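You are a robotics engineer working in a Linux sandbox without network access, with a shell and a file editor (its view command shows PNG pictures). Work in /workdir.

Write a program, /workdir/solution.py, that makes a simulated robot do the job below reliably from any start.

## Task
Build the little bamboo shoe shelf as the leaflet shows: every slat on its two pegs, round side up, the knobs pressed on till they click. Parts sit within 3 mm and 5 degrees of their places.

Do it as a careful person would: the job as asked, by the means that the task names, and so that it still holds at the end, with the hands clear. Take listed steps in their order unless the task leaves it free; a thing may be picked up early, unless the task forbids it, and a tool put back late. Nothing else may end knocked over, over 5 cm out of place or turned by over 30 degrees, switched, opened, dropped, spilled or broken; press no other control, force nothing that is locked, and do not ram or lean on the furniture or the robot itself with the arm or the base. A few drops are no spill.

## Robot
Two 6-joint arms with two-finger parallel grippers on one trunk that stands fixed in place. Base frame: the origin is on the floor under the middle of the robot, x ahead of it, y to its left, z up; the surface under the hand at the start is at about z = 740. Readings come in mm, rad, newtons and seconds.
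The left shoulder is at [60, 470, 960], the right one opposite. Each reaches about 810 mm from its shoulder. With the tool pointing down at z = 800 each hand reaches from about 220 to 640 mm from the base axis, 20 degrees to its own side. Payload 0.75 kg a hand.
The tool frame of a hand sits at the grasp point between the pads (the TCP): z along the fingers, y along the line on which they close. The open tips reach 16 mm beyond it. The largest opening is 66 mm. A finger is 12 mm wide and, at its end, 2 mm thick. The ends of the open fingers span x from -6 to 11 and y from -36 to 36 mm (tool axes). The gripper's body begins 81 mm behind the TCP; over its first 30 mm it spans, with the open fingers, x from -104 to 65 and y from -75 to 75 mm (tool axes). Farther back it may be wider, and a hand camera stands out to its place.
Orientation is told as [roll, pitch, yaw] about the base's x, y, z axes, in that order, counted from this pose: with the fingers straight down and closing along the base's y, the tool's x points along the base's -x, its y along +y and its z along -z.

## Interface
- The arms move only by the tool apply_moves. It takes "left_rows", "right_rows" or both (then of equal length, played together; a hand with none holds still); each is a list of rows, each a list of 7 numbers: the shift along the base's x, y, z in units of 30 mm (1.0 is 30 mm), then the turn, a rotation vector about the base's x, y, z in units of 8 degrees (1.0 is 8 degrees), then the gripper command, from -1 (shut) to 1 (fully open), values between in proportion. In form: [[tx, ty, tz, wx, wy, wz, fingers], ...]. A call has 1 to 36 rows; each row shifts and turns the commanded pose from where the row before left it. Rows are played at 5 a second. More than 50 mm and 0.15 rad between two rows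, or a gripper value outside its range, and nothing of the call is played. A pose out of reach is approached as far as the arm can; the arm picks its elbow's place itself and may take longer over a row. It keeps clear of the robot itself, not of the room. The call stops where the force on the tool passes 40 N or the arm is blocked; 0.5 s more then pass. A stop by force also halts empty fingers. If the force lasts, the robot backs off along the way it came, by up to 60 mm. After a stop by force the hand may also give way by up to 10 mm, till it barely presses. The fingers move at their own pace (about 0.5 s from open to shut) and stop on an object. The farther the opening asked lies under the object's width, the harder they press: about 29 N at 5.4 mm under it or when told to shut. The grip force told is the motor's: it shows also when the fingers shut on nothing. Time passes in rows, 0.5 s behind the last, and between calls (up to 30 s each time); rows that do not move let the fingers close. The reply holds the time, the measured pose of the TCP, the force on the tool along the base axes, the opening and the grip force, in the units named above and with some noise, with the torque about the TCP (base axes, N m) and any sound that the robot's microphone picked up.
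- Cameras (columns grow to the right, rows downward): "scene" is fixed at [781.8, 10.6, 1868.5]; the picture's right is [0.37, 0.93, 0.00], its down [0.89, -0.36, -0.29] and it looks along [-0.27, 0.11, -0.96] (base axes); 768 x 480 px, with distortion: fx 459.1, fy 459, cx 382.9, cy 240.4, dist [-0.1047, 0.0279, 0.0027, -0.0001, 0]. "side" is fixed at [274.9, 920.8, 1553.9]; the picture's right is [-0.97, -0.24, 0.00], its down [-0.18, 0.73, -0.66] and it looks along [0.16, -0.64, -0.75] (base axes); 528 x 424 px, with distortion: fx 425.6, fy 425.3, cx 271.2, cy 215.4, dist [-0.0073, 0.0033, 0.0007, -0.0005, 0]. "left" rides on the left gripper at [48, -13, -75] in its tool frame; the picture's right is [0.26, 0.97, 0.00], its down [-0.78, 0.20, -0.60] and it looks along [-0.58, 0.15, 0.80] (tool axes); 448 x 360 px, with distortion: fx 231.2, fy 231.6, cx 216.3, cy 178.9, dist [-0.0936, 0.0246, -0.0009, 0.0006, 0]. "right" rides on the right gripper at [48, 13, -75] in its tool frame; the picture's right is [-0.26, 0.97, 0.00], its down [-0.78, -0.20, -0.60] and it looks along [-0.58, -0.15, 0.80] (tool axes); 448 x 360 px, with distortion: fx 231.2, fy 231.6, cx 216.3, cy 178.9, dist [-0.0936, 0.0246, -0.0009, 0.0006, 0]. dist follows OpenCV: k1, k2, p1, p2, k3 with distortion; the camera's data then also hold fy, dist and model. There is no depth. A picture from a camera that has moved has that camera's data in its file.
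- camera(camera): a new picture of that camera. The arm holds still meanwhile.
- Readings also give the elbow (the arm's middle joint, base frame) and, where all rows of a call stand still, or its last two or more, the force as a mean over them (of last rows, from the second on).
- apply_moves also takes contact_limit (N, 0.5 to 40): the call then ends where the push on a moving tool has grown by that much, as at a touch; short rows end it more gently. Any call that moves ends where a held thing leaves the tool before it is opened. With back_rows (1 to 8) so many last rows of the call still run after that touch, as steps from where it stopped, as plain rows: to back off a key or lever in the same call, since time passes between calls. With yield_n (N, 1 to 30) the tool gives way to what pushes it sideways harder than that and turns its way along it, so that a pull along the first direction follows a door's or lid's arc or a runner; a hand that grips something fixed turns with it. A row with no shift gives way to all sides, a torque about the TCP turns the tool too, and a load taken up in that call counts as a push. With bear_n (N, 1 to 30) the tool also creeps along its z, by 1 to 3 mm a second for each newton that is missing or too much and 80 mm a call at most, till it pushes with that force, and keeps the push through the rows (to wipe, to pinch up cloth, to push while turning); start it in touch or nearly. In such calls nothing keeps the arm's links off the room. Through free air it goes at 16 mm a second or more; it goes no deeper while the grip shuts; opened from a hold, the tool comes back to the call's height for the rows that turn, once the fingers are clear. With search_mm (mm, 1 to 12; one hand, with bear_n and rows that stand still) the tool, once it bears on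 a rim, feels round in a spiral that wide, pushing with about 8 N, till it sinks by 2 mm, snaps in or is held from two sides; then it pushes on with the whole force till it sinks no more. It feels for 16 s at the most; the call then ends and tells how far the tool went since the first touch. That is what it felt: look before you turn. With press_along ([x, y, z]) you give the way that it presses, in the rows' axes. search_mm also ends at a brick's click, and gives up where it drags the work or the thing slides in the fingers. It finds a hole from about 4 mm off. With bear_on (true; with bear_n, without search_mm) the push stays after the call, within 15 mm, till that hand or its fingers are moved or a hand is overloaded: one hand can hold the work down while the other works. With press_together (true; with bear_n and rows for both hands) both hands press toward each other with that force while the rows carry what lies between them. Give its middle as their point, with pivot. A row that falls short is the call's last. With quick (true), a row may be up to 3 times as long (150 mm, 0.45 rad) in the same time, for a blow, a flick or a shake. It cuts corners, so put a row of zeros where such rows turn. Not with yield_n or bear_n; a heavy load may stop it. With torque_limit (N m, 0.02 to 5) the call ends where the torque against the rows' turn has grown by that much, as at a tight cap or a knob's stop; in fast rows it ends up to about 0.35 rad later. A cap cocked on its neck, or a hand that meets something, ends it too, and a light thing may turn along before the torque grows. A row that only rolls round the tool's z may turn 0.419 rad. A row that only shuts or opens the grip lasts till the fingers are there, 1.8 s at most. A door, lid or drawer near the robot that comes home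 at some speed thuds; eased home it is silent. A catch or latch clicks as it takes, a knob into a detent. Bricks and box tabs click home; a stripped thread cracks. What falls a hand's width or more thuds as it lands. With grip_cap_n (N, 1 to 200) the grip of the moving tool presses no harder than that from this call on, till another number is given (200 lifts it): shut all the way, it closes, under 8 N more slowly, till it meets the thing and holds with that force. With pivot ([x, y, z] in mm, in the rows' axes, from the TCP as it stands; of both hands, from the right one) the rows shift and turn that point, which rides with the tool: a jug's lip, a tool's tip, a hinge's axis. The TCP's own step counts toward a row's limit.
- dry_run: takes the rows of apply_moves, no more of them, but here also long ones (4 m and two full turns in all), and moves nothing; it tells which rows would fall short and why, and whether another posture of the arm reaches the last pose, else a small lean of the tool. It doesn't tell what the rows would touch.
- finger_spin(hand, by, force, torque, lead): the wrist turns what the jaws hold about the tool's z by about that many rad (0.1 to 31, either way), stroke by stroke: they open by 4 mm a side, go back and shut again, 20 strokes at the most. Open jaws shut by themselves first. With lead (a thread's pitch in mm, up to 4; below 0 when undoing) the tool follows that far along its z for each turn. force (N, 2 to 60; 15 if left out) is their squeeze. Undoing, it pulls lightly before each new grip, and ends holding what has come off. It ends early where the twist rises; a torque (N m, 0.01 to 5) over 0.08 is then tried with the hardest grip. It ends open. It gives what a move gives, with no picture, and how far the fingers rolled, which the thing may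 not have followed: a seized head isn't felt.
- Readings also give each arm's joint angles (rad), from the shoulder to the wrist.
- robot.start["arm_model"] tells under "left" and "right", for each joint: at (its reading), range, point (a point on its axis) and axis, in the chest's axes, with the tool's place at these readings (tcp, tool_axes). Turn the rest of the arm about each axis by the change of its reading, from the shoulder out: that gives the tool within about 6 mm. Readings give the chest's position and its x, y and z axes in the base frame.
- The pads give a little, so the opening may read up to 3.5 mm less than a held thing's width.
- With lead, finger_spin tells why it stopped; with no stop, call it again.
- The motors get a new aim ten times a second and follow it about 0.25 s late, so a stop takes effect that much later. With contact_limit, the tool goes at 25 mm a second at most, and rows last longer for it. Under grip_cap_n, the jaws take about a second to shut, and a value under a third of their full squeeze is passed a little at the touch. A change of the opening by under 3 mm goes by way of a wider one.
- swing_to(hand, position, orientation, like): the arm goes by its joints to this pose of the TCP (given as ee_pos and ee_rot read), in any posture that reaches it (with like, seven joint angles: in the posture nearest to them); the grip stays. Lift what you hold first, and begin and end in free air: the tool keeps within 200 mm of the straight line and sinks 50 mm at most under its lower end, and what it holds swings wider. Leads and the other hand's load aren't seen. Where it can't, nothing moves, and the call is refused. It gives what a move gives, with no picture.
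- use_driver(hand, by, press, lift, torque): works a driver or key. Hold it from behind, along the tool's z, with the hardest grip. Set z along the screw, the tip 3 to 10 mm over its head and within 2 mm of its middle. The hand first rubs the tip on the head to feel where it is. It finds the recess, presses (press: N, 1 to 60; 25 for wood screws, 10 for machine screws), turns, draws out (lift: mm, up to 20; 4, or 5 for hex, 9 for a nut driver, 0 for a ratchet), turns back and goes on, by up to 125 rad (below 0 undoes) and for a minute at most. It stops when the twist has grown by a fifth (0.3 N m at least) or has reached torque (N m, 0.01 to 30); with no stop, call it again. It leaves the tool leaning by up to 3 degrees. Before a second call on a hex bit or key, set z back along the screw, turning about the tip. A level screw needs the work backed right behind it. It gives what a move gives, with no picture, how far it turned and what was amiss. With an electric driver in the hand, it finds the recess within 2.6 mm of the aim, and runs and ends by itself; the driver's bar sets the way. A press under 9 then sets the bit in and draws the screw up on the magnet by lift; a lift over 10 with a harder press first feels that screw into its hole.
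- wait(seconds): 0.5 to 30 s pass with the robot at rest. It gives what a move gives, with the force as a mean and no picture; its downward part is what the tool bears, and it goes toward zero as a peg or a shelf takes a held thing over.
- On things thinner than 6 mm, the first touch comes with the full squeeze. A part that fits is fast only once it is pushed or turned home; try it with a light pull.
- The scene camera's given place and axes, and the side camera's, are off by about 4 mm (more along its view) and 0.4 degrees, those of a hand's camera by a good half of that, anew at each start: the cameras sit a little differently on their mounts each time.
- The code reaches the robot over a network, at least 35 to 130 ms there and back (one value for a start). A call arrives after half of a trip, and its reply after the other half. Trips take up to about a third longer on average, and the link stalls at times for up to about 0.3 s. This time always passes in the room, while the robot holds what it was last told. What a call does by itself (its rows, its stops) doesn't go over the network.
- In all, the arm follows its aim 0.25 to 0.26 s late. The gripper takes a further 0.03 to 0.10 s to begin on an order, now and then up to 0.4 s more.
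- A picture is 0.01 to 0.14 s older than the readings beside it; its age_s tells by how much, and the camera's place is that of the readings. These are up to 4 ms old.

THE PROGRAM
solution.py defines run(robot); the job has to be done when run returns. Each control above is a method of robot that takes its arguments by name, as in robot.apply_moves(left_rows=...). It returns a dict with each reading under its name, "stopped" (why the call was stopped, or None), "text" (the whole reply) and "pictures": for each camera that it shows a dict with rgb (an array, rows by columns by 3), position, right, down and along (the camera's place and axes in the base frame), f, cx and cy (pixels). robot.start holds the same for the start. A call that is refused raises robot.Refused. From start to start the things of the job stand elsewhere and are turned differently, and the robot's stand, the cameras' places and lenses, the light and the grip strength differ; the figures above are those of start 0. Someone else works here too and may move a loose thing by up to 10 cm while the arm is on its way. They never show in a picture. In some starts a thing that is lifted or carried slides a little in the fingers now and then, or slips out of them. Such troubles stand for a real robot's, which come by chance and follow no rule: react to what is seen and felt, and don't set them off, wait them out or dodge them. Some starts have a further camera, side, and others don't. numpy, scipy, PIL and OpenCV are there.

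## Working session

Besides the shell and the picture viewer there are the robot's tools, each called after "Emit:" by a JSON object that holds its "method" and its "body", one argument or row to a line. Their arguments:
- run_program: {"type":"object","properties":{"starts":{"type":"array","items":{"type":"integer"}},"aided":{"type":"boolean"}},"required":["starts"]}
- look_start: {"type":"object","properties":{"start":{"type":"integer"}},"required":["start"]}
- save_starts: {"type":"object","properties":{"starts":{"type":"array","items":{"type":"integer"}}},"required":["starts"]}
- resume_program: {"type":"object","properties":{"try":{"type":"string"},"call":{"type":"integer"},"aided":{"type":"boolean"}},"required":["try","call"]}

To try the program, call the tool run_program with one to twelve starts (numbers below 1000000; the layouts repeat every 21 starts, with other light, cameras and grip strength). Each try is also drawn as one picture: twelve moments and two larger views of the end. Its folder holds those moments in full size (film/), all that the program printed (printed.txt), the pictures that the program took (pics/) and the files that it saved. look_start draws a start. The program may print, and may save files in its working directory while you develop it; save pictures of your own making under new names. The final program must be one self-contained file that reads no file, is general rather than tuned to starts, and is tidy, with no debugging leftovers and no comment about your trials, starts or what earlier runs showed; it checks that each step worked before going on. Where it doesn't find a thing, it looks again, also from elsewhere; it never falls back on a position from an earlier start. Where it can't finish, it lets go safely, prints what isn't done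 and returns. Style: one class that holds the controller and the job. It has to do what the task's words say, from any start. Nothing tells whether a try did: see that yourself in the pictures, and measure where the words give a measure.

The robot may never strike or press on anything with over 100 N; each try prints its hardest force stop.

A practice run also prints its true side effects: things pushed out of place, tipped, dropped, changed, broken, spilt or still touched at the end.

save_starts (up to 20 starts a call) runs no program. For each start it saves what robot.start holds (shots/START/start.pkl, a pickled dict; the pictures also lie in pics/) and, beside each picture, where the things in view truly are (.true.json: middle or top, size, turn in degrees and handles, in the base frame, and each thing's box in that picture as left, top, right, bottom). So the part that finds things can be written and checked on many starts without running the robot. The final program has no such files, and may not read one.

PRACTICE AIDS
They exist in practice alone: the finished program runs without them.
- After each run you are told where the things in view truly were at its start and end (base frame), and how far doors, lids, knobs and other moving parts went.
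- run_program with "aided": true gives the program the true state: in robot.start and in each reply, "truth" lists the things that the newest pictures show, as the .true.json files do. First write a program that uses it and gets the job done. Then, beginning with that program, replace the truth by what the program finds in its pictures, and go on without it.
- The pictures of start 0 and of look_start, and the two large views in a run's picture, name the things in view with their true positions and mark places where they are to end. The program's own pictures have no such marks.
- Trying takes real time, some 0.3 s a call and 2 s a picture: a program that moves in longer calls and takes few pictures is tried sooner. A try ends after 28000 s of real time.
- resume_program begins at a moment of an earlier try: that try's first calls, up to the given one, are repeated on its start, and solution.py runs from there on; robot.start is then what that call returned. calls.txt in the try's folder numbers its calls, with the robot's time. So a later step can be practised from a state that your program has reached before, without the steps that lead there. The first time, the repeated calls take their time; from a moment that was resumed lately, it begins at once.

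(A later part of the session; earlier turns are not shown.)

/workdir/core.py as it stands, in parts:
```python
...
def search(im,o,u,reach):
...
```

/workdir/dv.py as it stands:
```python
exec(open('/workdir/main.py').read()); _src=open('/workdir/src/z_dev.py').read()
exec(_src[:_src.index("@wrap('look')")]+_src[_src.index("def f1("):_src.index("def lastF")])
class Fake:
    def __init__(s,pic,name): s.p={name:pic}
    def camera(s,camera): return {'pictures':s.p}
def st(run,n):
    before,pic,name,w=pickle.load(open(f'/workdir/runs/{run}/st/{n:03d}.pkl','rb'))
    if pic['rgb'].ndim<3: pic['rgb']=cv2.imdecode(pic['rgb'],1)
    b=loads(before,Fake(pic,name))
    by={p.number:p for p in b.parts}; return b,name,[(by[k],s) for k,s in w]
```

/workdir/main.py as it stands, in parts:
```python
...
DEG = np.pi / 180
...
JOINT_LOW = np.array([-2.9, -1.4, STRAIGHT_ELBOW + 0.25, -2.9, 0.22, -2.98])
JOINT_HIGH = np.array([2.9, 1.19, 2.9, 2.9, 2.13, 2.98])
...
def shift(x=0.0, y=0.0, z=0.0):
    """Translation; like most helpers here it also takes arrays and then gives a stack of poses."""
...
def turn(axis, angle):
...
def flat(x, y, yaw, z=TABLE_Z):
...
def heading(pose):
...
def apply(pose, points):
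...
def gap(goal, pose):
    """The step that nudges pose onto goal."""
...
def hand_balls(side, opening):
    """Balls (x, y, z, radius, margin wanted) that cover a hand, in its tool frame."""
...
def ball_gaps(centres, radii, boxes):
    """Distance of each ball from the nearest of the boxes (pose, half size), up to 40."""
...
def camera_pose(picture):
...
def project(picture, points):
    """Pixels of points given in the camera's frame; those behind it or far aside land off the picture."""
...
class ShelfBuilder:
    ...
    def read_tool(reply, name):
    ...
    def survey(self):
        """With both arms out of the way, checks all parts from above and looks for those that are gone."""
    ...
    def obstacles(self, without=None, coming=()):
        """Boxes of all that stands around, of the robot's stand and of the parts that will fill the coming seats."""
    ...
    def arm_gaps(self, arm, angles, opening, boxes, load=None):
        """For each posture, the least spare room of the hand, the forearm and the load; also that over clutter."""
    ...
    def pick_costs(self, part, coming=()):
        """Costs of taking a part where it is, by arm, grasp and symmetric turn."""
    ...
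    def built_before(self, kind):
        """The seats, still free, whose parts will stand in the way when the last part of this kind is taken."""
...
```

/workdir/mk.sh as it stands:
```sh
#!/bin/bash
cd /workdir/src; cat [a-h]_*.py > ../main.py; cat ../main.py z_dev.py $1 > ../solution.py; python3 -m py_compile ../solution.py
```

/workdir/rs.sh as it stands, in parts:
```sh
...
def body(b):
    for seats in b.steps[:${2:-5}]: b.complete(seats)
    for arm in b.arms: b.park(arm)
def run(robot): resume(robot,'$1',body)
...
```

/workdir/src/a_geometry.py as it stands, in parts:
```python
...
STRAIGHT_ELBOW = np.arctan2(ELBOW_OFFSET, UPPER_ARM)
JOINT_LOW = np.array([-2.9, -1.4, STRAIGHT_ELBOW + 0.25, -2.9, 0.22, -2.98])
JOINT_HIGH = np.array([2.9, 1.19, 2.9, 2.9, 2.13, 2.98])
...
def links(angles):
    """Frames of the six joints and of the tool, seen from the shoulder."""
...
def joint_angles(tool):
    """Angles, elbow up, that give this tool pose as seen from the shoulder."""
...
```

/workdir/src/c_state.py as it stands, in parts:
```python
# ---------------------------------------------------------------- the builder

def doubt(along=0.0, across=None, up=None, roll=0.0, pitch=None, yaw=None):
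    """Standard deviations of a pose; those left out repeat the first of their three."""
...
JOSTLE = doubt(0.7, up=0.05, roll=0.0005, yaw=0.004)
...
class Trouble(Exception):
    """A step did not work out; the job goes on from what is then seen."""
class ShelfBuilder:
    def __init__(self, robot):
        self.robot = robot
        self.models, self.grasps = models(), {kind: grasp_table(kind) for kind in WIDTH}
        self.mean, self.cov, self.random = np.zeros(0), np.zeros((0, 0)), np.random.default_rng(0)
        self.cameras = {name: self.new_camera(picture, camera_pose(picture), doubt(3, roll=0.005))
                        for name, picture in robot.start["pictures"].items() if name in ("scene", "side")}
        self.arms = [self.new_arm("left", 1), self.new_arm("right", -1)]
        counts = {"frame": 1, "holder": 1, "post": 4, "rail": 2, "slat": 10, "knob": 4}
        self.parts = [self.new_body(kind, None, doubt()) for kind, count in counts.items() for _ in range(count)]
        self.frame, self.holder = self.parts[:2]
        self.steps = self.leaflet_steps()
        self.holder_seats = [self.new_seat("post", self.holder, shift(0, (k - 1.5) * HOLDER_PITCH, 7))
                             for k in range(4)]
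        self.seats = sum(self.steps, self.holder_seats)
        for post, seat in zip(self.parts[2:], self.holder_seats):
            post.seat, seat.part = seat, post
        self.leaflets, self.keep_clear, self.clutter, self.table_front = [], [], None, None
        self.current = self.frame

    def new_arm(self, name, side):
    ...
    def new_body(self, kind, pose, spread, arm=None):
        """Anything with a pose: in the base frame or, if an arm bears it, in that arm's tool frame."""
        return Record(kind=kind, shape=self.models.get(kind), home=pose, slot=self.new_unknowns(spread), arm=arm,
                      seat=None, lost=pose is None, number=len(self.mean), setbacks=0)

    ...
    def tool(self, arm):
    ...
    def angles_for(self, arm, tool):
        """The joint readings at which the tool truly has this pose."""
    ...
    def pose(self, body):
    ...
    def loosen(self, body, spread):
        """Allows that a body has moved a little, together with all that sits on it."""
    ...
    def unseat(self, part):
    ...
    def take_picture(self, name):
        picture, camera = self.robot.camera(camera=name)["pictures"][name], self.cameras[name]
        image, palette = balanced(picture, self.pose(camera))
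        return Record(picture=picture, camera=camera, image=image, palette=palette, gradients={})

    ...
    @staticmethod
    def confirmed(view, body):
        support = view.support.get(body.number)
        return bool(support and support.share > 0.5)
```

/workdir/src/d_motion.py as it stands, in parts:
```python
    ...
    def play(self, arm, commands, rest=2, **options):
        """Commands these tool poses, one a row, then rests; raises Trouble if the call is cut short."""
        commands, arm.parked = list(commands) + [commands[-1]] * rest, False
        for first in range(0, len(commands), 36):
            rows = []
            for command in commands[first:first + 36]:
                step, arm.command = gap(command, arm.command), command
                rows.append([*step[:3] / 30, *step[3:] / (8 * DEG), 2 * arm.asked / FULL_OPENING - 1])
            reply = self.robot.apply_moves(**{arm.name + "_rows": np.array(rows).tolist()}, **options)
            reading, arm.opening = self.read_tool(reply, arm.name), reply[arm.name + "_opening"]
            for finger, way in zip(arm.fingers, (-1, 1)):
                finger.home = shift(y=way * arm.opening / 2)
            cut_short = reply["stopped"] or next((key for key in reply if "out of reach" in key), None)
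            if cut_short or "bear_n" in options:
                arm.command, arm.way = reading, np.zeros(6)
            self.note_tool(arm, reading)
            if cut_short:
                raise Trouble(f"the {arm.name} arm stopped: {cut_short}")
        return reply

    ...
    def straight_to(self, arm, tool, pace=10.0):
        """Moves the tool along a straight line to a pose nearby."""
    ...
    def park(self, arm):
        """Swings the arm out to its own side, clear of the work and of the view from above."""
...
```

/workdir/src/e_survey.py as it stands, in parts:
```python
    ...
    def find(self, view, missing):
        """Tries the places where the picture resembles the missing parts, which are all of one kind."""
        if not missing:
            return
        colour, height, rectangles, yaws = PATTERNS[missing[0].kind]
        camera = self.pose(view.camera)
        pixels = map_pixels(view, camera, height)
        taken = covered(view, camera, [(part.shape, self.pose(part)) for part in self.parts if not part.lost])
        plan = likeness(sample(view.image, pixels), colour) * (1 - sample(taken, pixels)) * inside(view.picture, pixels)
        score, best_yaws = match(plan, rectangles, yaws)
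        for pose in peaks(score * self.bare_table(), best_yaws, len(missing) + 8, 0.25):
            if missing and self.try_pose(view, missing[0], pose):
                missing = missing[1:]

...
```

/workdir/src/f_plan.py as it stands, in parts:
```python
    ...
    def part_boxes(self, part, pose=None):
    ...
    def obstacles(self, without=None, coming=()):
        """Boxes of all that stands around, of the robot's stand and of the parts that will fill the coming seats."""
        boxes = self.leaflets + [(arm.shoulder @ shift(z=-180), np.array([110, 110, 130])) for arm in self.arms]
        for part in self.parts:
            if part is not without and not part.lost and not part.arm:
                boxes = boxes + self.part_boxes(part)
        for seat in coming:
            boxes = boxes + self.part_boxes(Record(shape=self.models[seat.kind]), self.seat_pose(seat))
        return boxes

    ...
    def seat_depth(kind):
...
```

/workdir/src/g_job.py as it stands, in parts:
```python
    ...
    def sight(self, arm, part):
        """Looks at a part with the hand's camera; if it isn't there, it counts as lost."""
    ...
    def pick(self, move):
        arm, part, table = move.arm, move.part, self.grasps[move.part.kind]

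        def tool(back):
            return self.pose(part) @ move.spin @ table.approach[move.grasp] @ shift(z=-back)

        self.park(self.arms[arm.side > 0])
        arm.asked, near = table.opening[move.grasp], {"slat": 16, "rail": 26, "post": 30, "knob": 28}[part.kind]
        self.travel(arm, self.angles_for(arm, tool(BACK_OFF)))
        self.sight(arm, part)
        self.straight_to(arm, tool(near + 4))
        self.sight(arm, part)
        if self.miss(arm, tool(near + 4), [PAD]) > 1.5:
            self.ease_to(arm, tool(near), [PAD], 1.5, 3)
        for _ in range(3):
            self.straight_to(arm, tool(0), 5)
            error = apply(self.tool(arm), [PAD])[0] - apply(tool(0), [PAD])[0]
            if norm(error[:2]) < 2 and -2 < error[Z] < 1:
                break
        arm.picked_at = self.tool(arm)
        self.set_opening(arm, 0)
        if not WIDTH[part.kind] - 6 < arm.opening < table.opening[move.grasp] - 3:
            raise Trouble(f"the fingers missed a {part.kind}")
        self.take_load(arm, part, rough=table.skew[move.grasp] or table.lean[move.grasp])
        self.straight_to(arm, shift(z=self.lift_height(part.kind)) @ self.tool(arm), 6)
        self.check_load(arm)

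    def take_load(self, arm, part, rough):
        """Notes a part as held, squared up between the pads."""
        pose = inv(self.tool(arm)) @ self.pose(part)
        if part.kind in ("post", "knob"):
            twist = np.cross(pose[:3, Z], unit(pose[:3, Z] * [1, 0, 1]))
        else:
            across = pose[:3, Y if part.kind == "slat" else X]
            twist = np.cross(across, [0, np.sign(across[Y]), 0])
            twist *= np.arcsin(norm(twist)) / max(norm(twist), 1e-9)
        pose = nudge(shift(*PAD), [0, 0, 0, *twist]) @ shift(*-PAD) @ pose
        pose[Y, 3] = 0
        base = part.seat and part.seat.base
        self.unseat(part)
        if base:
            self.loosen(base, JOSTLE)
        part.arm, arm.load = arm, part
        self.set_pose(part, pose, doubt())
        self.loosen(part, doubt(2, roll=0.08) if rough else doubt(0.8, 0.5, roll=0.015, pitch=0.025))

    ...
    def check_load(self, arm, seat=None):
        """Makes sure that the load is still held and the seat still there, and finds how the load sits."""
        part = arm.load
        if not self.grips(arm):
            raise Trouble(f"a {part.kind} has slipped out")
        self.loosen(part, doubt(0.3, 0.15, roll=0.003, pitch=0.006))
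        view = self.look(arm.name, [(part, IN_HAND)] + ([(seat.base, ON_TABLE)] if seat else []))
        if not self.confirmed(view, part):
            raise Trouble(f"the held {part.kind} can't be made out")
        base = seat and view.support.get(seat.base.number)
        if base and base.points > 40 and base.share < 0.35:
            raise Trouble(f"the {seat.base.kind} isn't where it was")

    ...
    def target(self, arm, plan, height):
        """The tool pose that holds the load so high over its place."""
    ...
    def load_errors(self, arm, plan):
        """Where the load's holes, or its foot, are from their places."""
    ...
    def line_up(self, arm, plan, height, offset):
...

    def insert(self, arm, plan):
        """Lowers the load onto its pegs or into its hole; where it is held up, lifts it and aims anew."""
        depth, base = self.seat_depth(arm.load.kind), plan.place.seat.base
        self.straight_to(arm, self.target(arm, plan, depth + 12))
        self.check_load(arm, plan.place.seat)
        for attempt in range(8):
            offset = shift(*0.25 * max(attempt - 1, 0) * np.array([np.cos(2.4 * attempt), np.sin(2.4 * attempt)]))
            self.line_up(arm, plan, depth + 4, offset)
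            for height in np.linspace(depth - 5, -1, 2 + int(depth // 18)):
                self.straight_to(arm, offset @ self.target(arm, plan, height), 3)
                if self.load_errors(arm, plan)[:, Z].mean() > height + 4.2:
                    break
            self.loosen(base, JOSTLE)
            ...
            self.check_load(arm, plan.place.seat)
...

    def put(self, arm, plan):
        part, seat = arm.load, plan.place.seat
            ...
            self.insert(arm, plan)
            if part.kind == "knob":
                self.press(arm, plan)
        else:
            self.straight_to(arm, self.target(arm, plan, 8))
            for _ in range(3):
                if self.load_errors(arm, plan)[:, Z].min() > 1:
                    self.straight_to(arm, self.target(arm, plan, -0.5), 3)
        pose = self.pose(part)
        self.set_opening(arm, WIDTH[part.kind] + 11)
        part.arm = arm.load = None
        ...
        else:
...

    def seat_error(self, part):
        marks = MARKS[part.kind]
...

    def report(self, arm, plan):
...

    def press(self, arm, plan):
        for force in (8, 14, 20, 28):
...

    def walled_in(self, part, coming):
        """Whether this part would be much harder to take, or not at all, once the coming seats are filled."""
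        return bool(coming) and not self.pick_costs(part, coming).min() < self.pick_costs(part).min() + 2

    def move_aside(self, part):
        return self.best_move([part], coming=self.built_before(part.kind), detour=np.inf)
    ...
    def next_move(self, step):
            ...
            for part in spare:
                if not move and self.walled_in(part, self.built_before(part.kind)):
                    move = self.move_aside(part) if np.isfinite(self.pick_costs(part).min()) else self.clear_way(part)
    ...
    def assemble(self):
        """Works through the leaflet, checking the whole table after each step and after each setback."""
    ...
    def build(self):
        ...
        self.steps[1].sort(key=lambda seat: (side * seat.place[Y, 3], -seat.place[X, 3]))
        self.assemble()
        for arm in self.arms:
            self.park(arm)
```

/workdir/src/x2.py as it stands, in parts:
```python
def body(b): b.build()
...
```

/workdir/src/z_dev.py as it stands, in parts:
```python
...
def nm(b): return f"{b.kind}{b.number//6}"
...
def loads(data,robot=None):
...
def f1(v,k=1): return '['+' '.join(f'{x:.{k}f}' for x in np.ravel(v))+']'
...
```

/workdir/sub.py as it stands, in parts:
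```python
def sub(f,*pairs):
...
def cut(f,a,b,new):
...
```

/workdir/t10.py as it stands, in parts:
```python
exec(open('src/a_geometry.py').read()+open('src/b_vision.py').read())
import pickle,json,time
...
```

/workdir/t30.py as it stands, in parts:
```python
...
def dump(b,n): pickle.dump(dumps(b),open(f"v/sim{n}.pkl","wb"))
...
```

```bash
cd /workdir && cat > t45.py <<'E'
exec(open('/workdir/dv.py').read())
import glob
R=[]
for d in glob.glob('runs/015_*'):
    for k,kw,r in pickle.load(open(d+'/calls.pkl','rb')):
        if k=='apply_moves':
            a='left' if 'left_rows' in kw else 'right'; q=r[a+'_joint angles']; R.append((q[3],norm(r[a+'_ft_force']),q[1]))
R=np.array(R)
for lo in np.arange(.3,1.5,.1):
    m=(R[:,0]>=lo)&(R[:,0]<lo+.1)
    if m.any(): print(round(lo,1),m.sum(),np.percentile(R[m,1],[50,90,100]))
b=loads(pickle.load(open('runs/015_start13/b0152.pkl','rb')))
part=[p for p in b.parts if nm(p)=='rail29'][0]; print(b.pose(part)[:3,3],heading(b.pose(part))/DEG,b.mean[b.arms[0].offset],b.mean[b.arms[0].flex])
c=b.pick_costs(part); print(c.min((1,2)), b.pick_costs(part,b.built_before('rail')).min((1,2)))
t=b.grasps['rail']; arm=b.arms[0]
tools=(b.pose(part)@t.spins[None]@t.approach[:,None]).reshape(-1,4,4); q=b.angles_for(arm,tools); sp=np.minimum(q-JOINT_LOW,JOINT_HIGH-q); room=b.arm_gaps(arm,q,38,b.obstacles(part))[0]
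for i in np.argsort(-sp.min(1))[:14]: g=i//2; G=t.held[g]; print(f1(G[:3,3],0),round(np.arccos(-G[2,2])/DEG),round(t.lean[g]/DEG),f1(q[i],2),sp[i].min().round(2),room[i].round(1),c[0].ravel()[i].round(1))
print([(f1(p[:3,3],0),h) for p,h in b.leaflets])
E
python3 t45.py
```

```text
0.3 3 [14.69 26.03 28.87]
0.4 16 [11.03 25.48 28.58]
0.5 8 [ 9.24 18.18 24.01]
0.6 23 [15.51 25.56 27.16]
0.7 63 [14.2  22.62 26.98]
0.8 115 [12.49 21.79 25.11]
0.9 264 [ 8.61 20.25 25.73]
1.0 417 [ 6.58 18.77 34.84]
1.1 323 [ 7.02 17.11 23.74]
1.2 341 [ 6.92 16.78 33.57]
1.3 269 [ 6.89 16.57 33.19]
1.4 355 [ 6.98 15.64 39.55]
[654.33 131.95 739.81] 2.385770112091848 [ 0.01  0.01 -0.01 -0.01  0.06  0.02] [ 0.   -0.    0.   -0.   -0.01  0.  ]
[8.82  inf] [10.78   inf]
[-0 -78 22] 24 18 [-0.34 0.98 1.06 -0.42 0.65 1.52] 0.21 5.9 11.1
[-0 -81 22] 33 18 [-0.28 0.99 1.10 -0.71 0.66 1.80] 0.2 -4.6 inf
[0 88 17] 36 -18 [-0.25 1.01 1.10 -0.81 0.68 -1.24] 0.18 -18.6 inf
[-0 -83 21] 40 18 [-0.24 1.01 1.10 -0.91 0.70 1.99] 0.18 -23.4 inf
[-0 -56 22] 33 18 [-0.33 1.02 1.03 -0.67 0.66 1.72] 0.17 4.3 10.4
[-0 -53 22] 24 18 [-0.38 1.02 0.98 -0.38 0.67 1.44] 0.17 5.9 9.7
[0 63 17] 36 -18 [-0.30 1.03 1.04 -0.78 0.67 -1.31] 0.16 -7.1 inf
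[-0 -58 21] 40 18 [-0.29 1.04 1.04 -0.88 0.69 1.92] 0.15 -13.5 inf
[-0 -81 22] 33 12 [-0.27 1.05 0.95 -0.64 0.81 1.66] 0.14 -2.8 inf
[-0 -78 22] 24 12 [-0.33 1.06 0.89 -0.40 0.83 1.44] 0.13 6.0 9.3
[-0 -31 22] 33 18 [-0.37 1.06 0.95 -0.63 0.67 1.64] 0.13 3.3 9.8
[0 88 17] 36 -12 [-0.25 1.06 0.97 -0.73 0.82 -1.39] 0.13 -14.9 inf
[0 38 17] 36 -18 [-0.34 1.07 0.97 -0.74 0.67 -1.39] 0.12 -4.0 inf
[-0 -28 22] 24 18 [-0.42 1.07 0.88 -0.34 0.71 1.36] 0.12 5.9 9.4
[('[831 120 871]', array([ 16.  , 120.82, 160.  ])), ('[788 332 871]', array([ 16.  ,  93.31, 160.  ])), ('[770 -503 871]', array([ 16.  ,  90.54, 160.  ]))]
```

```bash
cd /workdir && cat > t46.py <<'E'
exec(open('/workdir/dv.py').read())
import glob
from scipy.optimize import least_squares
start,rep=pickle.load(open('runs/015_start13/scene.pkl','rb'))
p=rep['pictures']['scene']; C=camera_pose(p)
def f(v):
    x,y,z0,z1=v
    return (project(p,apply(inv(C),[(x,-y,z1),(x,y,z1),(x,-y,z0),(x,y,z0)]))-[(49,73),(655,101),(53,85),(644,111)]).ravel()
r=least_squares(f,[170,580,830,890]); print(r.x,r.fun)
# failing poses
for d in glob.glob('runs/015_*'):
    b=loads(pickle.load(open(d+'/end.pkl','rb')))
    for k,kw,r in pickle.load(open(d+'/calls.pkl','rb')):
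        if "robot's body" in r.get('text',''):
            a=b.arms['right_rows' in kw]; T=b.read_tool(r,a.name); B=hand_balls(a.side,30); c=apply(T,B[:,:3]); i=(c[:,0]-B[:,3]).argmin()
            print(d[9:],f1(T[:3,3],0),f1(T[:3,2],2),'nearest',f1(c[i],0),B[i,3],'wrist',f1(c[-1],0))
b=ShelfBuilder(Record(start=start,camera=lambda camera:rep)); b.park=lambda a:0
old=b.try_pose
def tp(view,part,pose,*a):
    r=old(view,part,pose,*a)
    if part.kind=='slat': print(f1(pose[:2,3],0),round(heading(pose)/DEG),r)
    return r
b.try_pose=tp; b.survey()
E
python3 t46.py
```

```text
[214.36 552.5  889.51 926.48] [-3.32  0.92 -1.1   2.76  3.48 -3.47  0.94 -0.39]
start11 [267 -52 764] [0.16 -0.48 -0.86] nearest [193 -22 839] 20.0 wrist [235 44 937]
start14 [233 6 806] [0.47 0.28 -0.84] nearest [139 -50 973] 42.0 wrist [139 -50 973]
start19 [261 -42 841] [0.65 0.30 -0.70] nearest [132 -102 981] 42.0 wrist [132 -102 981]
start19 [259 -52 838] [0.64 0.27 -0.71] nearest [131 -107 981] 42.0 wrist [131 -107 981]
start19 [261 -51 839] [0.65 0.27 -0.71] nearest [131 -106 981] 42.0 wrist [131 -106 981]
start19 [260 -52 840] [0.65 0.28 -0.71] nearest [130 -108 981] 42.0 wrist [130 -108 981]
start16 [263 54 762] [0.22 0.04 -0.97] nearest [163 30 844] 30.0 wrist [220 45 957]
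[625 398] 78 True
[540 -210] 87 True
[415 -230] -6 True
[422 -172] 3 True
[415 -120] -6 True
[402 -285] 6 True
[400 595] -9 True
[390 522] -15 True
[620 382] 78 False
[540 -195] 87 False
[628 412] 78 False
[400 -228] -6 False
[538 -225] 87 False
[388 -285] 3 False
[430 -232] -6 False
[418 -282] 6 False
[430 -122] -6 False
[400 -118] -6 False
[496 31] 0 False
[497 81] 0 False
[497 131] 0 False
[497 181] 0 False
[498 231] 0 False
[496 31] 0 False
[497 81] 0 False
[497 131] 0 False
[497 181] 0 False
[498 231] 0 False
```

```bash
cd /workdir && cat > src/x5.py <<'E'
import re
def run(robot):
    b=ShelfBuilder(robot); arm=b.arms[1]; out=[]
    for z in (755,800,850,900,950):
        for yaw in (0,45,-45,90,135,180):
            for tilt in (0,30,-30):
                T=flat(370,-100,yaw*DEG,z)@turn(Y,np.pi-tilt*DEG); s=gap(T,arm.command)
                rows=[[*s[:3]/30,*s[3:]/(8*DEG),0]]+[[-6/30,0,0,0,0,0,0]]*35
                try: r=robot.dry_run(right_rows=np.array(rows).tolist())
                except robot.Refused as e: print(e); continue
                out.append((T,r['text']))
    pickle.dump(out,open('probe.pkl','wb')); print(out[0][1][:700]); print(out[1][1][:700])
E
./mk.sh x5.py
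```

```text
(no output)
```

Emit:
{"method": "run_program", "body": {
  "starts": [13]
}}

```text
start 13: the program ran to its end; ended at 5 s after 90 calls; force stops 0; side effects: none; picture: runs/016_start13/film.png
truly, at the start (base frame, mm): shelf frame middle [499.0, 136.0, 763.0], turned -91.0 degrees; bamboo slat middle [403.0, 348.0, 744.0], turned -86.0 degrees; bamboo slat middle [417.0, -116.0, 744.0], turned -97.0 degrees; bamboo slat middle [404.0, 601.0, 744.0], turned 82.0 degrees; bamboo slat middle [541.0, -206.0, 744.0], turned 177.0 degrees; bamboo slat middle [409.0, 429.0, 744.0], turned -82.0 degrees; bamboo slat middle [425.0, -170.0, 744.0], turned -88.0 degrees; bamboo slat middle [395.0, 527.0, 744.0], turned -106.0 degrees; bamboo slat middle [415.0, -226.0, 744.0], turned -96.0 degrees; bamboo slat middle [628.0, 400.0, 744.0], turned 167.0 degrees; bamboo slat middle [403.0, -280.0, 744.0], turned -86.0 degrees; top rail middle [342.0, 150.0, 755.0], turned -90.0 degrees; top rail middle [658.0, 133.0, 755.0], turned -88.0 degrees; bamboo post middle [546.0, 529.0, 829.0], turned -89.0 degrees; bamboo post middle [547.0, 473.0, 829.0], turned -89.0 degrees; bamboo post middle [547.0, 417.0, 829.0], turned -89.0 degrees
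truly, at the end (base frame, mm): shelf frame middle [499.0, 136.0, 763.0], turned -91.0 degrees; bamboo slat middle [403.0, 348.0, 744.0], turned -86.0 degrees; bamboo slat middle [417.0, -116.0, 744.0], turned -97.0 degrees; bamboo slat middle [404.0, 601.0, 744.0], turned 82.0 degrees; bamboo slat middle [541.0, -206.0, 744.0], turned 177.0 degrees; bamboo slat middle [409.0, 429.0, 744.0], turned -82.0 degrees; bamboo slat middle [425.0, -170.0, 744.0], turned -88.0 degrees; bamboo slat middle [395.0, 527.0, 744.0], turned -106.0 degrees; bamboo slat middle [415.0, -226.0, 744.0], turned -96.0 degrees; bamboo slat middle [628.0, 400.0, 744.0], turned 167.0 degrees; bamboo slat middle [403.0, -280.0, 744.0], turned -86.0 degrees; top rail middle [342.0, 150.0, 755.0], turned -90.0 degrees; top rail middle [658.0, 133.0, 755.0], turned -88.0 degrees; bamboo post middle [546.0, 529.0, 829.0], turned -89.0 degrees; bamboo post middle [547.0, 473.0, 829.0], turned -89.0 degrees; bamboo post middle [547.0, 417.0, 829.0], turned -89.0 degrees
right hand would fall short: row 24, 25, 26, 27, 28, 29, 30, 31, 32, 33, 34, 35, 36 (row 24: the arm would meet the robot's body; short by 4.0 mm and 0.0 rad; no clear posture reaches the last pose from here)
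right hand would fall short: row 17, 18, 19, 20, 21, 22, 23, 24, 25, 26, 27, 28, 29, 30, 31, 32, 33, 34, 35, 36 (row 17: the arm would meet the robot's body; short by 3.0 mm and 0.0 rad; no clear posture reaches the last pose from here)
```

```bash
cd /workdir && cat > t47.py <<'E'
exec(open('/workdir/dv.py').read())
import re
from scipy.optimize import least_squares
P=[];free=[]
for T,t in pickle.load(open('runs/016_start13/probe.pkl','rb')):
    m=re.search(r"\(row (\d+): (.*?); short by (\S+) mm",t)
    if m and 'body' in m[2] and int(m[1])>1: P.append(shift(-6*(int(m[1])-1)+min(float(m[3]),6))@T)
B=hand_balls(-1,33); C=np.array([apply(T,B[:,:3]) for T in P])
def g(v): return ball_gaps(C,B[:,3],[(shift(0,0,(v[1]+v[2])/2),np.array([v[0],600,(v[2]-v[1])/2]))]).min(1).astype(float)
r=least_squares(g,[180,830,890],diff_step=1e-3,loss='soft_l1',f_scale=4); print(len(P),r.x)
for T,e in zip(P,r.fun): print(f1(T[[0,2],3],0),round(heading(T@turn(Y,np.pi))/DEG),round(e),end=' | ')
E
python3 t47.py
```

```text
34 [217.98 893.62 860.21]
[236 755] 0 -7 | [277 755] 0 -20 | [189 755] 0 2 | [238 755] 45 -6 | [272 755] 45 -19 | [220 755] 45 12 | [243 755] -45 -3 | [274 755] -45 -19 | [220 755] -45 12 | [238 755] 90 -6 | [253 755] 90 -1 | [253 755] 90 -1 | [238 755] 135 -6 | [218 755] 135 -5 | [302 755] 135 0 | [206 755] 180 -12 | [334 755] 180 9 | [196 800] 0 2 | [226 800] 0 1 | [195 800] 0 7 | [226 800] 45 2 | [250 800] 45 1 | [214 800] 45 1 | [226 800] -45 2 | [254 800] -45 1 | [218 800] -45 1 | [231 800] 90 2 | [237 800] 90 1 | [236 800] 90 1 | [226 800] 135 11 | [214 800] 135 1 | [248 800] 135 1 | [196 800] 180 11 | [220 800] 180 1 | 
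```

```bash
cd /workdir && cat > e.py <<'E'
from sub import *
sub('a_geometry.py','STRAIGHT_ELBOW + 0.25','STRAIGHT_ELBOW + 0.33')
sub('c_state.py','        self.current = self.frame\n','        self.current, self.heard = self.frame, ""\n',
'number=len(self.mean), setbacks=0)','number=len(self.mean), setbacks=0, moves=0)',
'''        picture, camera = self.robot.camera(camera=name)["pictures"][name], self.cameras[name]
''','''        reply = self.robot.camera(camera=name)
        self.heard += reply.get("heard", "")
        picture, camera = reply["pictures"][name], self.cameras[name]
''')
sub('d_motion.py','''            for finger, way in zip(arm.fingers''','''            self.heard += reply.get("heard", "")
            for finger, way in zip(arm.fingers''','if cut_short or "bear_n" in options:','if cut_short:')
sub('e_survey.py','len(missing) + 8, 0.25','4 * len(missing) + 8, 0.25')
cut('f_plan.py','        boxes = self.leaflets + [(arm','        for seat in coming:','''        boxes = self.leaflets + [(arm.shoulder @ shift(0, -arm.side * inward, z), np.array(half)) for arm in self.arms
                                 for inward, z, half in ((0, -180, (110, 110, 130)), (190, -85, (164, 300, 21)))]
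        for part in self.parts:
            leaves = coming and part.seat and part.seat.base is self.holder
            if part is not without and not part.lost and not part.arm and not leaves:
                boxes = boxes + self.part_boxes(part)
''')
sub('g_job.py','''        base = part.seat and part.seat.base
        self.unseat(part)
''','''        base = part.seat and part.seat.base
        if base is self.holder:
            part.seat.place = shift(*(inv(self.pose(base)) @ self.pose(part))[:3, 3])
        self.unseat(part)
''','part.arm, arm.load = arm, part\n','part.arm, arm.load, part.moves = arm, part, part.moves + 1\n',
'''        if not self.confirmed(view, part):
            raise Trouble(f"the held''','''        if not self.confirmed(view, part, 0.35):
            raise Trouble(f"the held''')
sub('c_state.py','''    def confirmed(view, body):
        support = view.support.get(body.number)
        return bool(support and support.share > 0.5)''','''    def confirmed(view, body, share=0.5):
        return body.number in view.support and view.support[body.number].share > share''')
cut('g_job.py','    def insert(self','    def put(self','''    def clicked(self):
        return self.heard.rfind("snap") > self.heard.rfind("pop")

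    def lower(self, arm, plan, heights, offset=np.eye(4)):
        """Takes the load down by stages till it is held up, presses a knob on till it clicks, then eases off."""
        lead, self.heard = joint_angles(inv(arm.shoulder) @ arm.command) - arm.angles, ""
        for height in heights:
            self.straight_to(arm, offset @ self.target(arm, plan, height), 3)
            if self.load_errors(arm, plan)[:, Z].mean() > height + 4.2:
                break
        for _ in range(6 if arm.load.kind == "knob" and plan.place.seat else 0):
            height = self.load_errors(arm, plan)[0, Z]
            if not self.clicked() and -5 < height < 9:
                self.straight_to(arm, offset @ self.target(arm, plan, height - 4), 3)
        self.report(arm, plan)
        self.play(arm, [arm.shoulder @ links(arm.angles + lead)[-1]], rest=1)

    def insert(self, arm, plan):
        """Lowers the load onto its pegs or into its hole; where it is held up, lifts it and aims anew."""
        part, seat = arm.load, plan.place.seat
        depth = self.seat_depth(part.kind)
        self.straight_to(arm, self.target(arm, plan, depth + 12))
        self.check_load(arm, seat)
        for attempt in range(8):
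            offset = shift(*0.25 * max(attempt - 1, 0) * np.array([np.cos(2.4 * attempt), np.sin(2.4 * attempt)]))
            self.line_up(arm, plan, depth + 4, offset)
            self.lower(arm, plan, np.linspace(depth - 5, -1, 2 + int(depth // 18)), offset)
            self.loosen(seat.base, JOSTLE)
            if part.kind == "knob" and self.clicked():
                return
            self.loosen(part, doubt(0.5, 0.2, roll=0.01, pitch=0.03))
            self.cov[arm.wander, arm.wander] += np.diag(np.square(doubt(1.5, roll=0.005)))
            self.check_load(arm, seat)
            heights = self.load_errors(arm, plan)[:, Z]
            if self.clicked() if part.kind == "knob" else heights.max() < depth / 2 - 1.5:
                return
            self.straight_to(arm, shift(z=depth + 9 - heights.min()) @ self.tool(arm), 4)
            self.check_load(arm, seat)
        raise Trouble(f"a {part.kind} won't go into its place")

''')
cut('g_job.py','            if part.kind == "knob":\n                self.press','        pose = self.pose(part)\n        self.set_opening','''        else:
            self.straight_to(arm, self.target(arm, plan, 8))
            self.lower(arm, plan, (0, -1.5))
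''')
cut('g_job.py','        self.sight(arm, part)\n        if seat and self.seat_error','    def seat_error','''        if seat and part.kind == "knob":
            home = self.clicked()
        else:
            self.sight(arm, part)
            home = not seat or self.seat_error(part) < 3.5
        if not home:
            self.unseat(part)
            raise Trouble(f"a {part.kind} hasn't gone home")

''')
cut('g_job.py','    def press(self','    # ---------------------------------------------------------','')
cut('g_job.py','    def walled_in','    def move_aside','''    def walled_in(self, part, coming):
        """Whether this part would be hard to take, or much harder than now, once the coming seats are filled."""
        return bool(coming) and not self.pick_costs(part, coming).min() < min(self.pick_costs(part).min() + 2, 7)

''')
sub('g_job.py','if not move and self.walled_in(part, self.built_before(part.kind)):','if not move and part.kind != "post" and part.moves < 2 and self.walled_in(part, self.built_before(part.kind)):',
'''        self.assemble()
        for arm in self.arms:
            self.park(arm)''','''        self.assemble()

    def finish(self):
        """Sets down what is still held, gets both hands clear and tells what isn't done."""
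        for arm, action in product(self.arms, (self.give_back, self.park)):
            try:
                if arm.load or action == self.park:
                    action(arm)
            except (Trouble, self.robot.Refused) as trouble:
                print("Getting clear:", trouble)
        for name, seats in zip(("lower slats", "posts", "top rails", "knobs", "upper slats"), self.steps):
            missing = sum(not seat.part for seat in seats)
            if missing:
                print(f"Not done: {missing} of the {len(seats)} {name}.")
''')
E
python3 e.py; cat src/x2.py; printf 'def body(b): b.build(); b.finish()\ndef run(robot): dev_run(robot,body)\n' > src/x2.py; sed -i 's/for seats in b.steps\[:${2:-5}\]: b.complete(seats)/b.assemble()/; s/for arm in b.arms: b.park(arm)/b.finish()/' rs.sh; ./mk.sh x2.py; cat t30.py
```

```text
def body(b): b.build()
def run(robot): dev_run(robot,body)
exec(open('main.py').read()); _src=open('/workdir/src/z_dev.py').read()
exec(_src[:_src.index("@wrap('look')")]+_src[_src.index("def f1("):_src.index("def lastF")])
import json,glob,resource
class Fake:
    class Refused(Exception): pass
    def __init__(s,st,rep=None): s.start=st; s.rep=rep or st
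    def camera(s,camera): return s.rep
class Sim(ShelfBuilder):
    def follow(s,arm,w,pace=0): arm.angles=w[-1]; arm.parked=False
    def pick(s,m):
        arm,part,t=m.arm,m.part,s.grasps[m.part.kind]; s.park(s.arms[arm.side>0]); arm.asked=t.opening[m.grasp]
        T=s.pose(part)@m.spin@t.approach[m.grasp]; G=t.held[m.grasp]
        s.msg=f'{part.kind[0]}{f1(s.pose(part)[:2,3],0)}{arm.name[0].upper()} c{m.cost:.0f} t{np.arccos(-G[2,2])*np.sign(-G[2,0])/DEG:.0f}'+(f' sk{t.skew[m.grasp]/DEG:.0f}' if t.skew[m.grasp] else '')+(f' ln{t.lean[m.grasp]/DEG:.0f}' if t.lean[m.grasp] else '')
        s.travel(arm,s.angles_for(arm,T@shift(z=-BACK_OFF))); arm.angles=s.angles_for(arm,T); s.msg+=f' e{arm.angles[2]:.1f}'; arm.picked_at=T
        s.unseat(part); part.arm=arm; arm.load=part; s.set_pose(part,inv(m.spin@G),doubt()); arm.opening=WIDTH[part.kind]; arm.asked=0
        arm.angles=s.angles_for(arm,shift(z=s.lift_height(part.kind))@T)
    def put(s,arm,plan):
        part,seat=arm.load,plan.place.seat
        s.travel(arm,s.angles_for(arm,s.target(arm,plan,s.lift_height(part.kind)+5))); T=s.target(arm,plan,0); q=s.angles_for(arm,T)
        part.arm=arm.load=None; arm.asked=WIDTH[part.kind]+11
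        if seat: s.put_in_seat(part,seat)
        else: s.set_pose(part,plan.place.pose,ON_TABLE)
        arm.angles=s.angles_for(arm,T@shift(z=-BACK_OFF)); s.n+=1; s.cost=s.msg+f'>{seat.name[0][0]+f1(seat.name[1:3],0) if seat else "T"+f1([*plan.place.pose[:2,3],heading(plan.place.pose)/DEG],0)} e{q[2]:.1f}'
        if V or not seat or float(s.msg.split(' c')[1].split()[0])>7 or q[2]<0.8: print('  ',s.n,s.cost,flush=True)
    def survey(s):
        if s.clutter is None: super().survey()
    def note(s,t): print('   TROUBLE',t,getattr(s,'msg','')); dump(s,f'{n}t'); raise KeyError
    def next_move(s,step):
        if step is s.steps[1] and not any(x.part for x in step) and not hasattr(s,"dumped"): s.dumped=1; dump(s,n)
        if not [p for p in s.spare_parts() if p.kind==step[0].kind]:
            p=[p for p in s.parts if p.kind==step[0].kind and p.lost][0]; g=s.goals(p.kind)[0]; s.put_in_seat(p,g.seat); raise Skip
        return super().next_move(step)
class Skip(Exception): pass
def dump(b,n): pickle.dump(dumps(b),open(f"v/sim{n}.pkl","wb"))
V=os.environ.get('V')
for n in map(int,sys.argv[1:]):
    if n<=10: st,rep=pickle.load(open(f'runs/007_start{n}/scene.pkl','rb'))
    else: st=rep=pickle.load(open(f'shots/{n}/start.pkl','rb'))
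    b=Sim(Fake(st,rep)); t=time.time(); b.n=0
    b.survey()
    for T in json.load(open(f'shots/{n}/pics/000_scene.true.json'))['things']:
        k={'bamboo slat':'slat','top rail':'rail','shelf frame':'frame'}.get(T['name']); c=np.array(T['centre'][:2])
        if k and not any(p.kind==k and not p.lost and norm(b.pose(p)[:2,3]-c)<20 for p in b.parts):
            p=[p for p in b.parts if p.kind==k and p.lost]
            if p: b.set_pose(p[0],flat(*c,(T['yaw']+90)*DEG),ON_TABLE)
    print(n,'frame',f1(b.pose(b.frame)[:2,3],0),'lost',[p.kind for p in b.parts if p.lost],flush=True)
    if b.holder.lost: continue
    side = np.sign(b.pose(b.holder)[Y, 3] - b.pose(b.frame)[Y, 3]); b.steps[1].sort(key=lambda seat: (side * seat.place[Y, 3], -seat.place[X, 3]))
    while 1:
        try: b.assemble(); break
        except Skip: pass
        except KeyError: break
    print('   moves',b.n,'time',round(time.time()-t),'MB',resource.getrusage(0).ru_maxrss//1024,flush=True)
```

```bash
cd /workdir && sed -i "s#else: st=rep=pickle.load(open(f'shots/{n}/start.pkl','rb'))#else: st,rep=pickle.load(open(f'runs/015_start{n}/scene.pkl','rb'))#; s/s.unseat(part); part.arm=arm;/s.unseat(part); part.moves+=1; part.arm=arm;/" t30.py; export OMP_NUM_THREADS=1; (timeout 560 python3 t30.py 13 0 2 4 6 8 10 12 14 16 18 20 > v/o1 2>&1 & timeout 560 python3 t30.py 15 1 3 5 7 9 11 17 19 > v/o2 2>&1; wait); cat v/o1 v/o2 | cut -c1-110
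```

```text
13 frame [496 132] lost []
   6 r[655 130]L c15 t33 ln12 e0.8>T[385 475 -35] e2.4
   15 k[711 -164]R c10 t-42 e0.8>T[315 -5 0] e1.8
   17 k[657 -190]R c7 t32 e1.0>T[315 -5 0] e1.7
   21 s[402 -284]R c8 t40 e1.1>f[0 -100] e0.7
   22 s[414 -230]R c5 t0 e1.9>T[315 -5 -90] e1.4
   24 s[424 -174]R c5 t0 e1.7>T[315 -5 -90] e1.4
   moves 25 time 66 MB 151
0 frame [425 131] lost []
   6 k[576 33]L c8 t44 e0.9>T[420 340 0] e2.3
   16 s[659 -222]R c15 t33 sk32 e1.0>T[660 -275 -15] e1.3
   17 s[660 -275]R c8 t12 e1.0>T[640 -305 45] e1.2
   18 s[640 -305]R c8 t12 e1.1>T[640 -305 45] e1.1
   19 s[640 -305]R c8 t12 e1.1>T[640 -305 45] e1.1
   20 s[640 -305]R c8 t12 e1.1>T[640 -305 45] e1.1
   21 s[640 -305]R c8 t12 e1.1>T[640 -305 45] e1.1
   22 s[640 -305]R c8 t12 e1.1>T[640 -305 45] e1.1
   23 s[640 -305]R c8 t12 e1.1>T[640 -305 45] e1.1
   24 s[640 -305]R c8 t12 e1.1>T[640 -305 45] e1.1
   25 s[640 -305]R c8 t12 e1.1>T[640 -305 45] e1.1
   26 s[640 -305]R c8 t12 e1.1>T[640 -305 45] e1.1
   27 s[640 -305]R c8 t12 e1.1>T[640 -305 45] e1.1
   28 s[640 -305]R c8 t12 e1.1>T[640 -305 45] e1.1
   29 s[640 -305]R c8 t12 e1.1>T[640 -305 45] e1.1
   30 s[640 -305]R c8 t12 e1.1>T[640 -305 45] e1.1
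   31 s[640 -305]R c8 t12 e1.1>T[640 -305 45] e1.1
   32 s[640 -305]R c8 t12 e1.1>T[640 -305 45] e1.1
   33 s[640 -305]R c8 t12 e1.1>T[640 -305 45] e1.1
   34 s[640 -305]R c8 t12 e1.1>T[640 -305 45] e1.1
   35 s[640 -305]R c8 t12 e1.1>T[640 -305 45] e1.1
   36 s[640 -305]R c8 t12 e1.1>T[640 -305 45] e1.1
   37 s[640 -305]R c8 t12 e1.1>T[640 -305 45] e1.1
   38 s[640 -305]R c8 t12 e1.1>T[640 -305 45] e1.1
   39 s[640 -305]R c8 t12 e1.1>T[640 -305 45] e1.1
   40 s[640 -305]R c8 t12 e1.1>T[640 -305 45] e1.1
   41 s[640 -305]R c8 t12 e1.1>T[640 -305 45] e1.1
   42 s[640 -305]R c8 t12 e1.1>T[640 -305 45] e1.1
   43 s[640 -305]R c8 t12 e1.1>T[640 -305 45] e1.1
   44 s[640 -305]R c8 t12 e1.1>T[640 -305 45] e1.1
   45 s[640 -305]R c8 t12 e1.1>T[640 -305 45] e1.1
   46 s[640 -305]R c8 t12 e1.1>T[640 -305 45] e1.1
   47 s[640 -305]R c8 t12 e1.1>T[640 -305 45] e1.1
   48 s[640 -305]R c8 t12 e1.1>T[640 -305 45] e1.1
   49 s[640 -305]R c8 t12 e1.1>T[640 -305 45] e1.1
   50 s[640 -305]R c8 t12 e1.1>T[640 -305 45] e1.1
   51 s[640 -305]R c8 t12 e1.1>T[640 -305 45] e1.1
   52 s[640 -305]R c8 t12 e1.1>T[640 -305 45] e1.1
   53 s[640 -305]R c8 t12 e1.1>T[640 -305 45] e1.1
   54 s[640 -305]R c8 t12 e1.1>T[640 -305 45] e1.1
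   55 s[640 -305]R c8 t12 e1.1>T[640 -305 45] e1.1
   56 s[640 -305]R c8 t12 e1.1>T[640 -305 45] e1.1
   57 s[640 -305]R c8 t12 e1.1>T[640 -305 45] e1.1
   58 s[640 -305]R c8 t12 e1.1>T[640 -305 45] e1.1
   59 s[640 -305]R c8 t12 e1.1>T[640 -305 45] e1.1
   60 s[640 -305]R c8 t12 e1.1>T[640 -305 45] e1.1
   61 s[640 -305]R c8 t12 e1.1>T[640 -305 45] e1.1
   62 s[640 -305]R c8 t12 e1.1>T[640 -305 45] e1.1
   63 s[640 -305]R c8 t12 e1.1>T[640 -305 45] e1.1
   64 s[640 -305]R c8 t12 e1.1>T[640 -305 45] e1.1
   65 s[640 -305]R c8 t12 e1.1>T[640 -305 45] e1.1
   66 s[640 -305]R c8 t12 e1.1>T[640 -305 45] e1.1
   67 s[640 -305]R c8 t12 e1.1>T[640 -305 45] e1.1
   68 s[640 -305]R c8 t12 e1.1>T[640 -305 45] e1.1
   69 s[640 -305]R c8 t12 e1.1>T[640 -305 45] e1.1
   70 s[640 -305]R c8 t12 e1.1>T[640 -305 45] e1.1
   71 s[640 -305]R c8 t12 e1.1>T[640 -305 45] e1.1
   72 s[640 -305]R c8 t12 e1.1>T[640 -305 45] e1.1
   73 s[640 -305]R c8 t12 e1.1>T[640 -305 45] e1.1
   74 s[640 -305]R c8 t12 e1.1>T[640 -305 45] e1.1
   75 s[640 -305]R c8 t12 e1.1>T[640 -305 45] e1.1
   76 s[640 -305]R c8 t12 e1.1>T[640 -305 45] e1.1
   77 s[640 -305]R c8 t12 e1.1>T[640 -305 45] e1.1
   78 s[640 -305]R c8 t12 e1.1>T[640 -305 45] e1.1
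   79 s[640 -305]R c8 t12 e1.1>T[640 -305 45] e1.1
   80 s[640 -305]R c8 t12 e1.1>T[640 -305 45] e1.1
   81 s[640 -305]R c8 t12 e1.1>T[640 -305 45] e1.1
   82 s[640 -305]R c8 t12 e1.1>T[640 -305 45] e1.1
15 frame [477 -56] lost []
   6 r[640 -136]R c13 t24 ln-12 e0.9>T[618 -455 -15] e1.2
   7 p[650 183]L c8 t-46 e1.3>f[-68 145] e1.3
   21 s[395 373]L c10 t0 e2.3>T[378 160 45] e1.7
   23 s[371 296]L c10 t0 e2.2>T[378 160 45] e1.7
   moves 24 time 51 MB 150
1 frame [481 136] lost []
   1 s[669 -278]R c10 t40 sk-44 e1.1>f[0 -100] e0.9
   6 r[648 126]L c14 t33 ln12 e0.9>T[442 445 45] e2.4
   15 k[625 -112]R c7 t-36 e1.1>T[302 -5 0] e1.7
   17 k[676 -136]R c9 t44 e0.9>T[302 -5 0] e1.8
   21 s[551 -185]R c5 t40 e1.1>f[0 -100] e0.8
   22 s[410 -150]R c6 t12 e1.8>T[382 -65 -15] e1.4
   24 s[384 -223]R c6 t12 e2.1>T[382 -65 -15] e1.4
   moves 25 time 51 MB 161
3 frame [458 31] lost []
   6 r[583 41]L c15 t33 ln6 e0.8>T[458 31 -0] e1.4
   16 s[323 -305]R c5 t0 e2.2>T[580 -350 0] e1.3
   17 s[580 -350]R c5 t0 e1.3>T[580 -350 0] e1.3
   18 s[580 -350]R c5 t0 e1.3>T[580 -350 0] e1.3
   19 s[580 -350]R c5 t0 e1.3>T[580 -350 0] e1.3
   20 s[580 -350]R c5 t0 e1.3>T[580 -350 0] e1.3
   21 s[580 -350]R c5 t0 e1.3>T[580 -350 0] e1.3
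   22 s[580 -350]R c5 t0 e1.3>T[580 -350 0] e1.3
   23 s[580 -350]R c5 t0 e1.3>T[580 -350 0] e1.3
   24 s[580 -350]R c5 t0 e1.3>T[580 -350 0] e1.3
   25 s[580 -350]R c5 t0 e1.3>T[580 -350 0] e1.3
   26 s[580 -350]R c5 t0 e1.3>T[580 -350 0] e1.3
   27 s[580 -350]R c5 t0 e1.3>T[580 -350 0] e1.3
   28 s[580 -350]R c5 t0 e1.3>T[580 -350 0] e1.3
   29 s[580 -350]R c5 t0 e1.3>T[580 -350 0] e1.3
   30 s[580 -350]R c5 t0 e1.3>T[580 -350 0] e1.3
   31 s[580 -350]R c5 t0 e1.3>T[580 -350 0] e1.3
   32 s[580 -350]R c5 t0 e1.3>T[580 -350 0] e1.3
   33 s[580 -350]R c5 t0 e1.3>T[580 -350 0] e1.3
   34 s[580 -350]R c5 t0 e1.3>T[580 -350 0] e1.3
   35 s[580 -350]R c5 t0 e1.3>T[580 -350 0] e1.3
   36 s[580 -350]R c5 t0 e1.3>T[580 -350 0] e1.3
   37 s[580 -350]R c5 t0 e1.3>T[580 -350 0] e1.3
   38 s[580 -350]R c5 t0 e1.3>T[580 -350 0] e1.3
   39 s[580 -350]R c5 t0 e1.3>T[580 -350 0] e1.3
   40 s[580 -350]R c5 t0 e1.3>T[580 -350 0] e1.3
   41 s[580 -350]R c5 t0 e1.3>T[580 -350 0] e1.3
   42 s[580 -350]R c5 t0 e1.3>T[580 -350 0] e1.3
   43 s[580 -350]R c5 t0 e1.3>T[580 -350 0] e1.3
   44 s[580 -350]R c5 t0 e1.3>T[580 -350 0] e1.3
   45 s[580 -350]R c5 t0 e1.3>T[580 -350 0] e1.3
   46 s[580 -350]R c5 t0 e1.3>T[580 -350 0] e1.3
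   47 s[580 -350]R c5 t0 e1.3>T[580 -350 0] e1.3
   48 s[580 -350]R c5 t0 e1.3>T[580 -350 0] e1.3
   49 s[580 -350]R c5 t0 e1.3>T[580 -350 0] e1.3
   50 s[580 -350]R c5 t0 e1.3>T[580 -350 0] e1.3
   51 s[580 -350]R c5 t0 e1.3>T[580 -350 0] e1.3
   52 s[580 -350]R c5 t0 e1.3>T[580 -350 0] e1.3
   53 s[580 -350]R c5 t0 e1.3>T[580 -350 0] e1.3
   54 s[580 -350]R c5 t0 e1.3>T[580 -350 0] e1.3
   55 s[580 -350]R c5 t0 e1.3>T[580 -350 0] e1.3
   56 s[580 -350]R c5 t0 e1.3>T[580 -350 0] e1.3
   57 s[580 -350]R c5 t0 e1.3>T[580 -350 0] e1.3
   58 s[580 -350]R c5 t0 e1.3>T[580 -350 0] e1.3
   59 s[580 -350]R c5 t0 e1.3>T[580 -350 0] e1.3
   60 s[580 -350]R c5 t0 e1.3>T[580 -350 0] e1.3
   61 s[580 -350]R c5 t0 e1.3>T[580 -350 0] e1.3
   62 s[580 -350]R c5 t0 e1.3>T[580 -350 0] e1.3
   63 s[580 -350]R c5 t0 e1.3>T[580 -350 0] e1.3
   64 s[580 -350]R c5 t0 e1.3>T[580 -350 0] e1.3
   65 s[580 -350]R c5 t0 e1.3>T[580 -350 0] e1.3
   66 s[580 -350]R c5 t0 e1.3>T[580 -350 0] e1.3
   67 s[580 -350]R c5 t0 e1.3>T[580 -350 0] e1.3
   68 s[580 -350]R c5 t0 e1.3>T[580 -350 0] e1.3
   69 s[580 -350]R c5 t0 e1.3>T[580 -350 0] e1.3
   70 s[580 -350]R c5 t0 e1.3>T[580 -350 0] e1.3
   71 s[580 -350]R c5 t0 e1.3>T[580 -350 0] e1.3
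   72 s[580 -350]R c5 t0 e1.3>T[580 -350 0] e1.3
   73 s[580 -350]R c5 t0 e1.3>T[580 -350 0] e1.3
   74 s[580 -350]R c5 t0 e1.3>T[580 -350 0] e1.3
   75 s[580 -350]R c5 t0 e1.3>T[580 -350 0] e1.3
   76 s[580 -350]R c5 t0 e1.3>T[580 -350 0] e1.3
```

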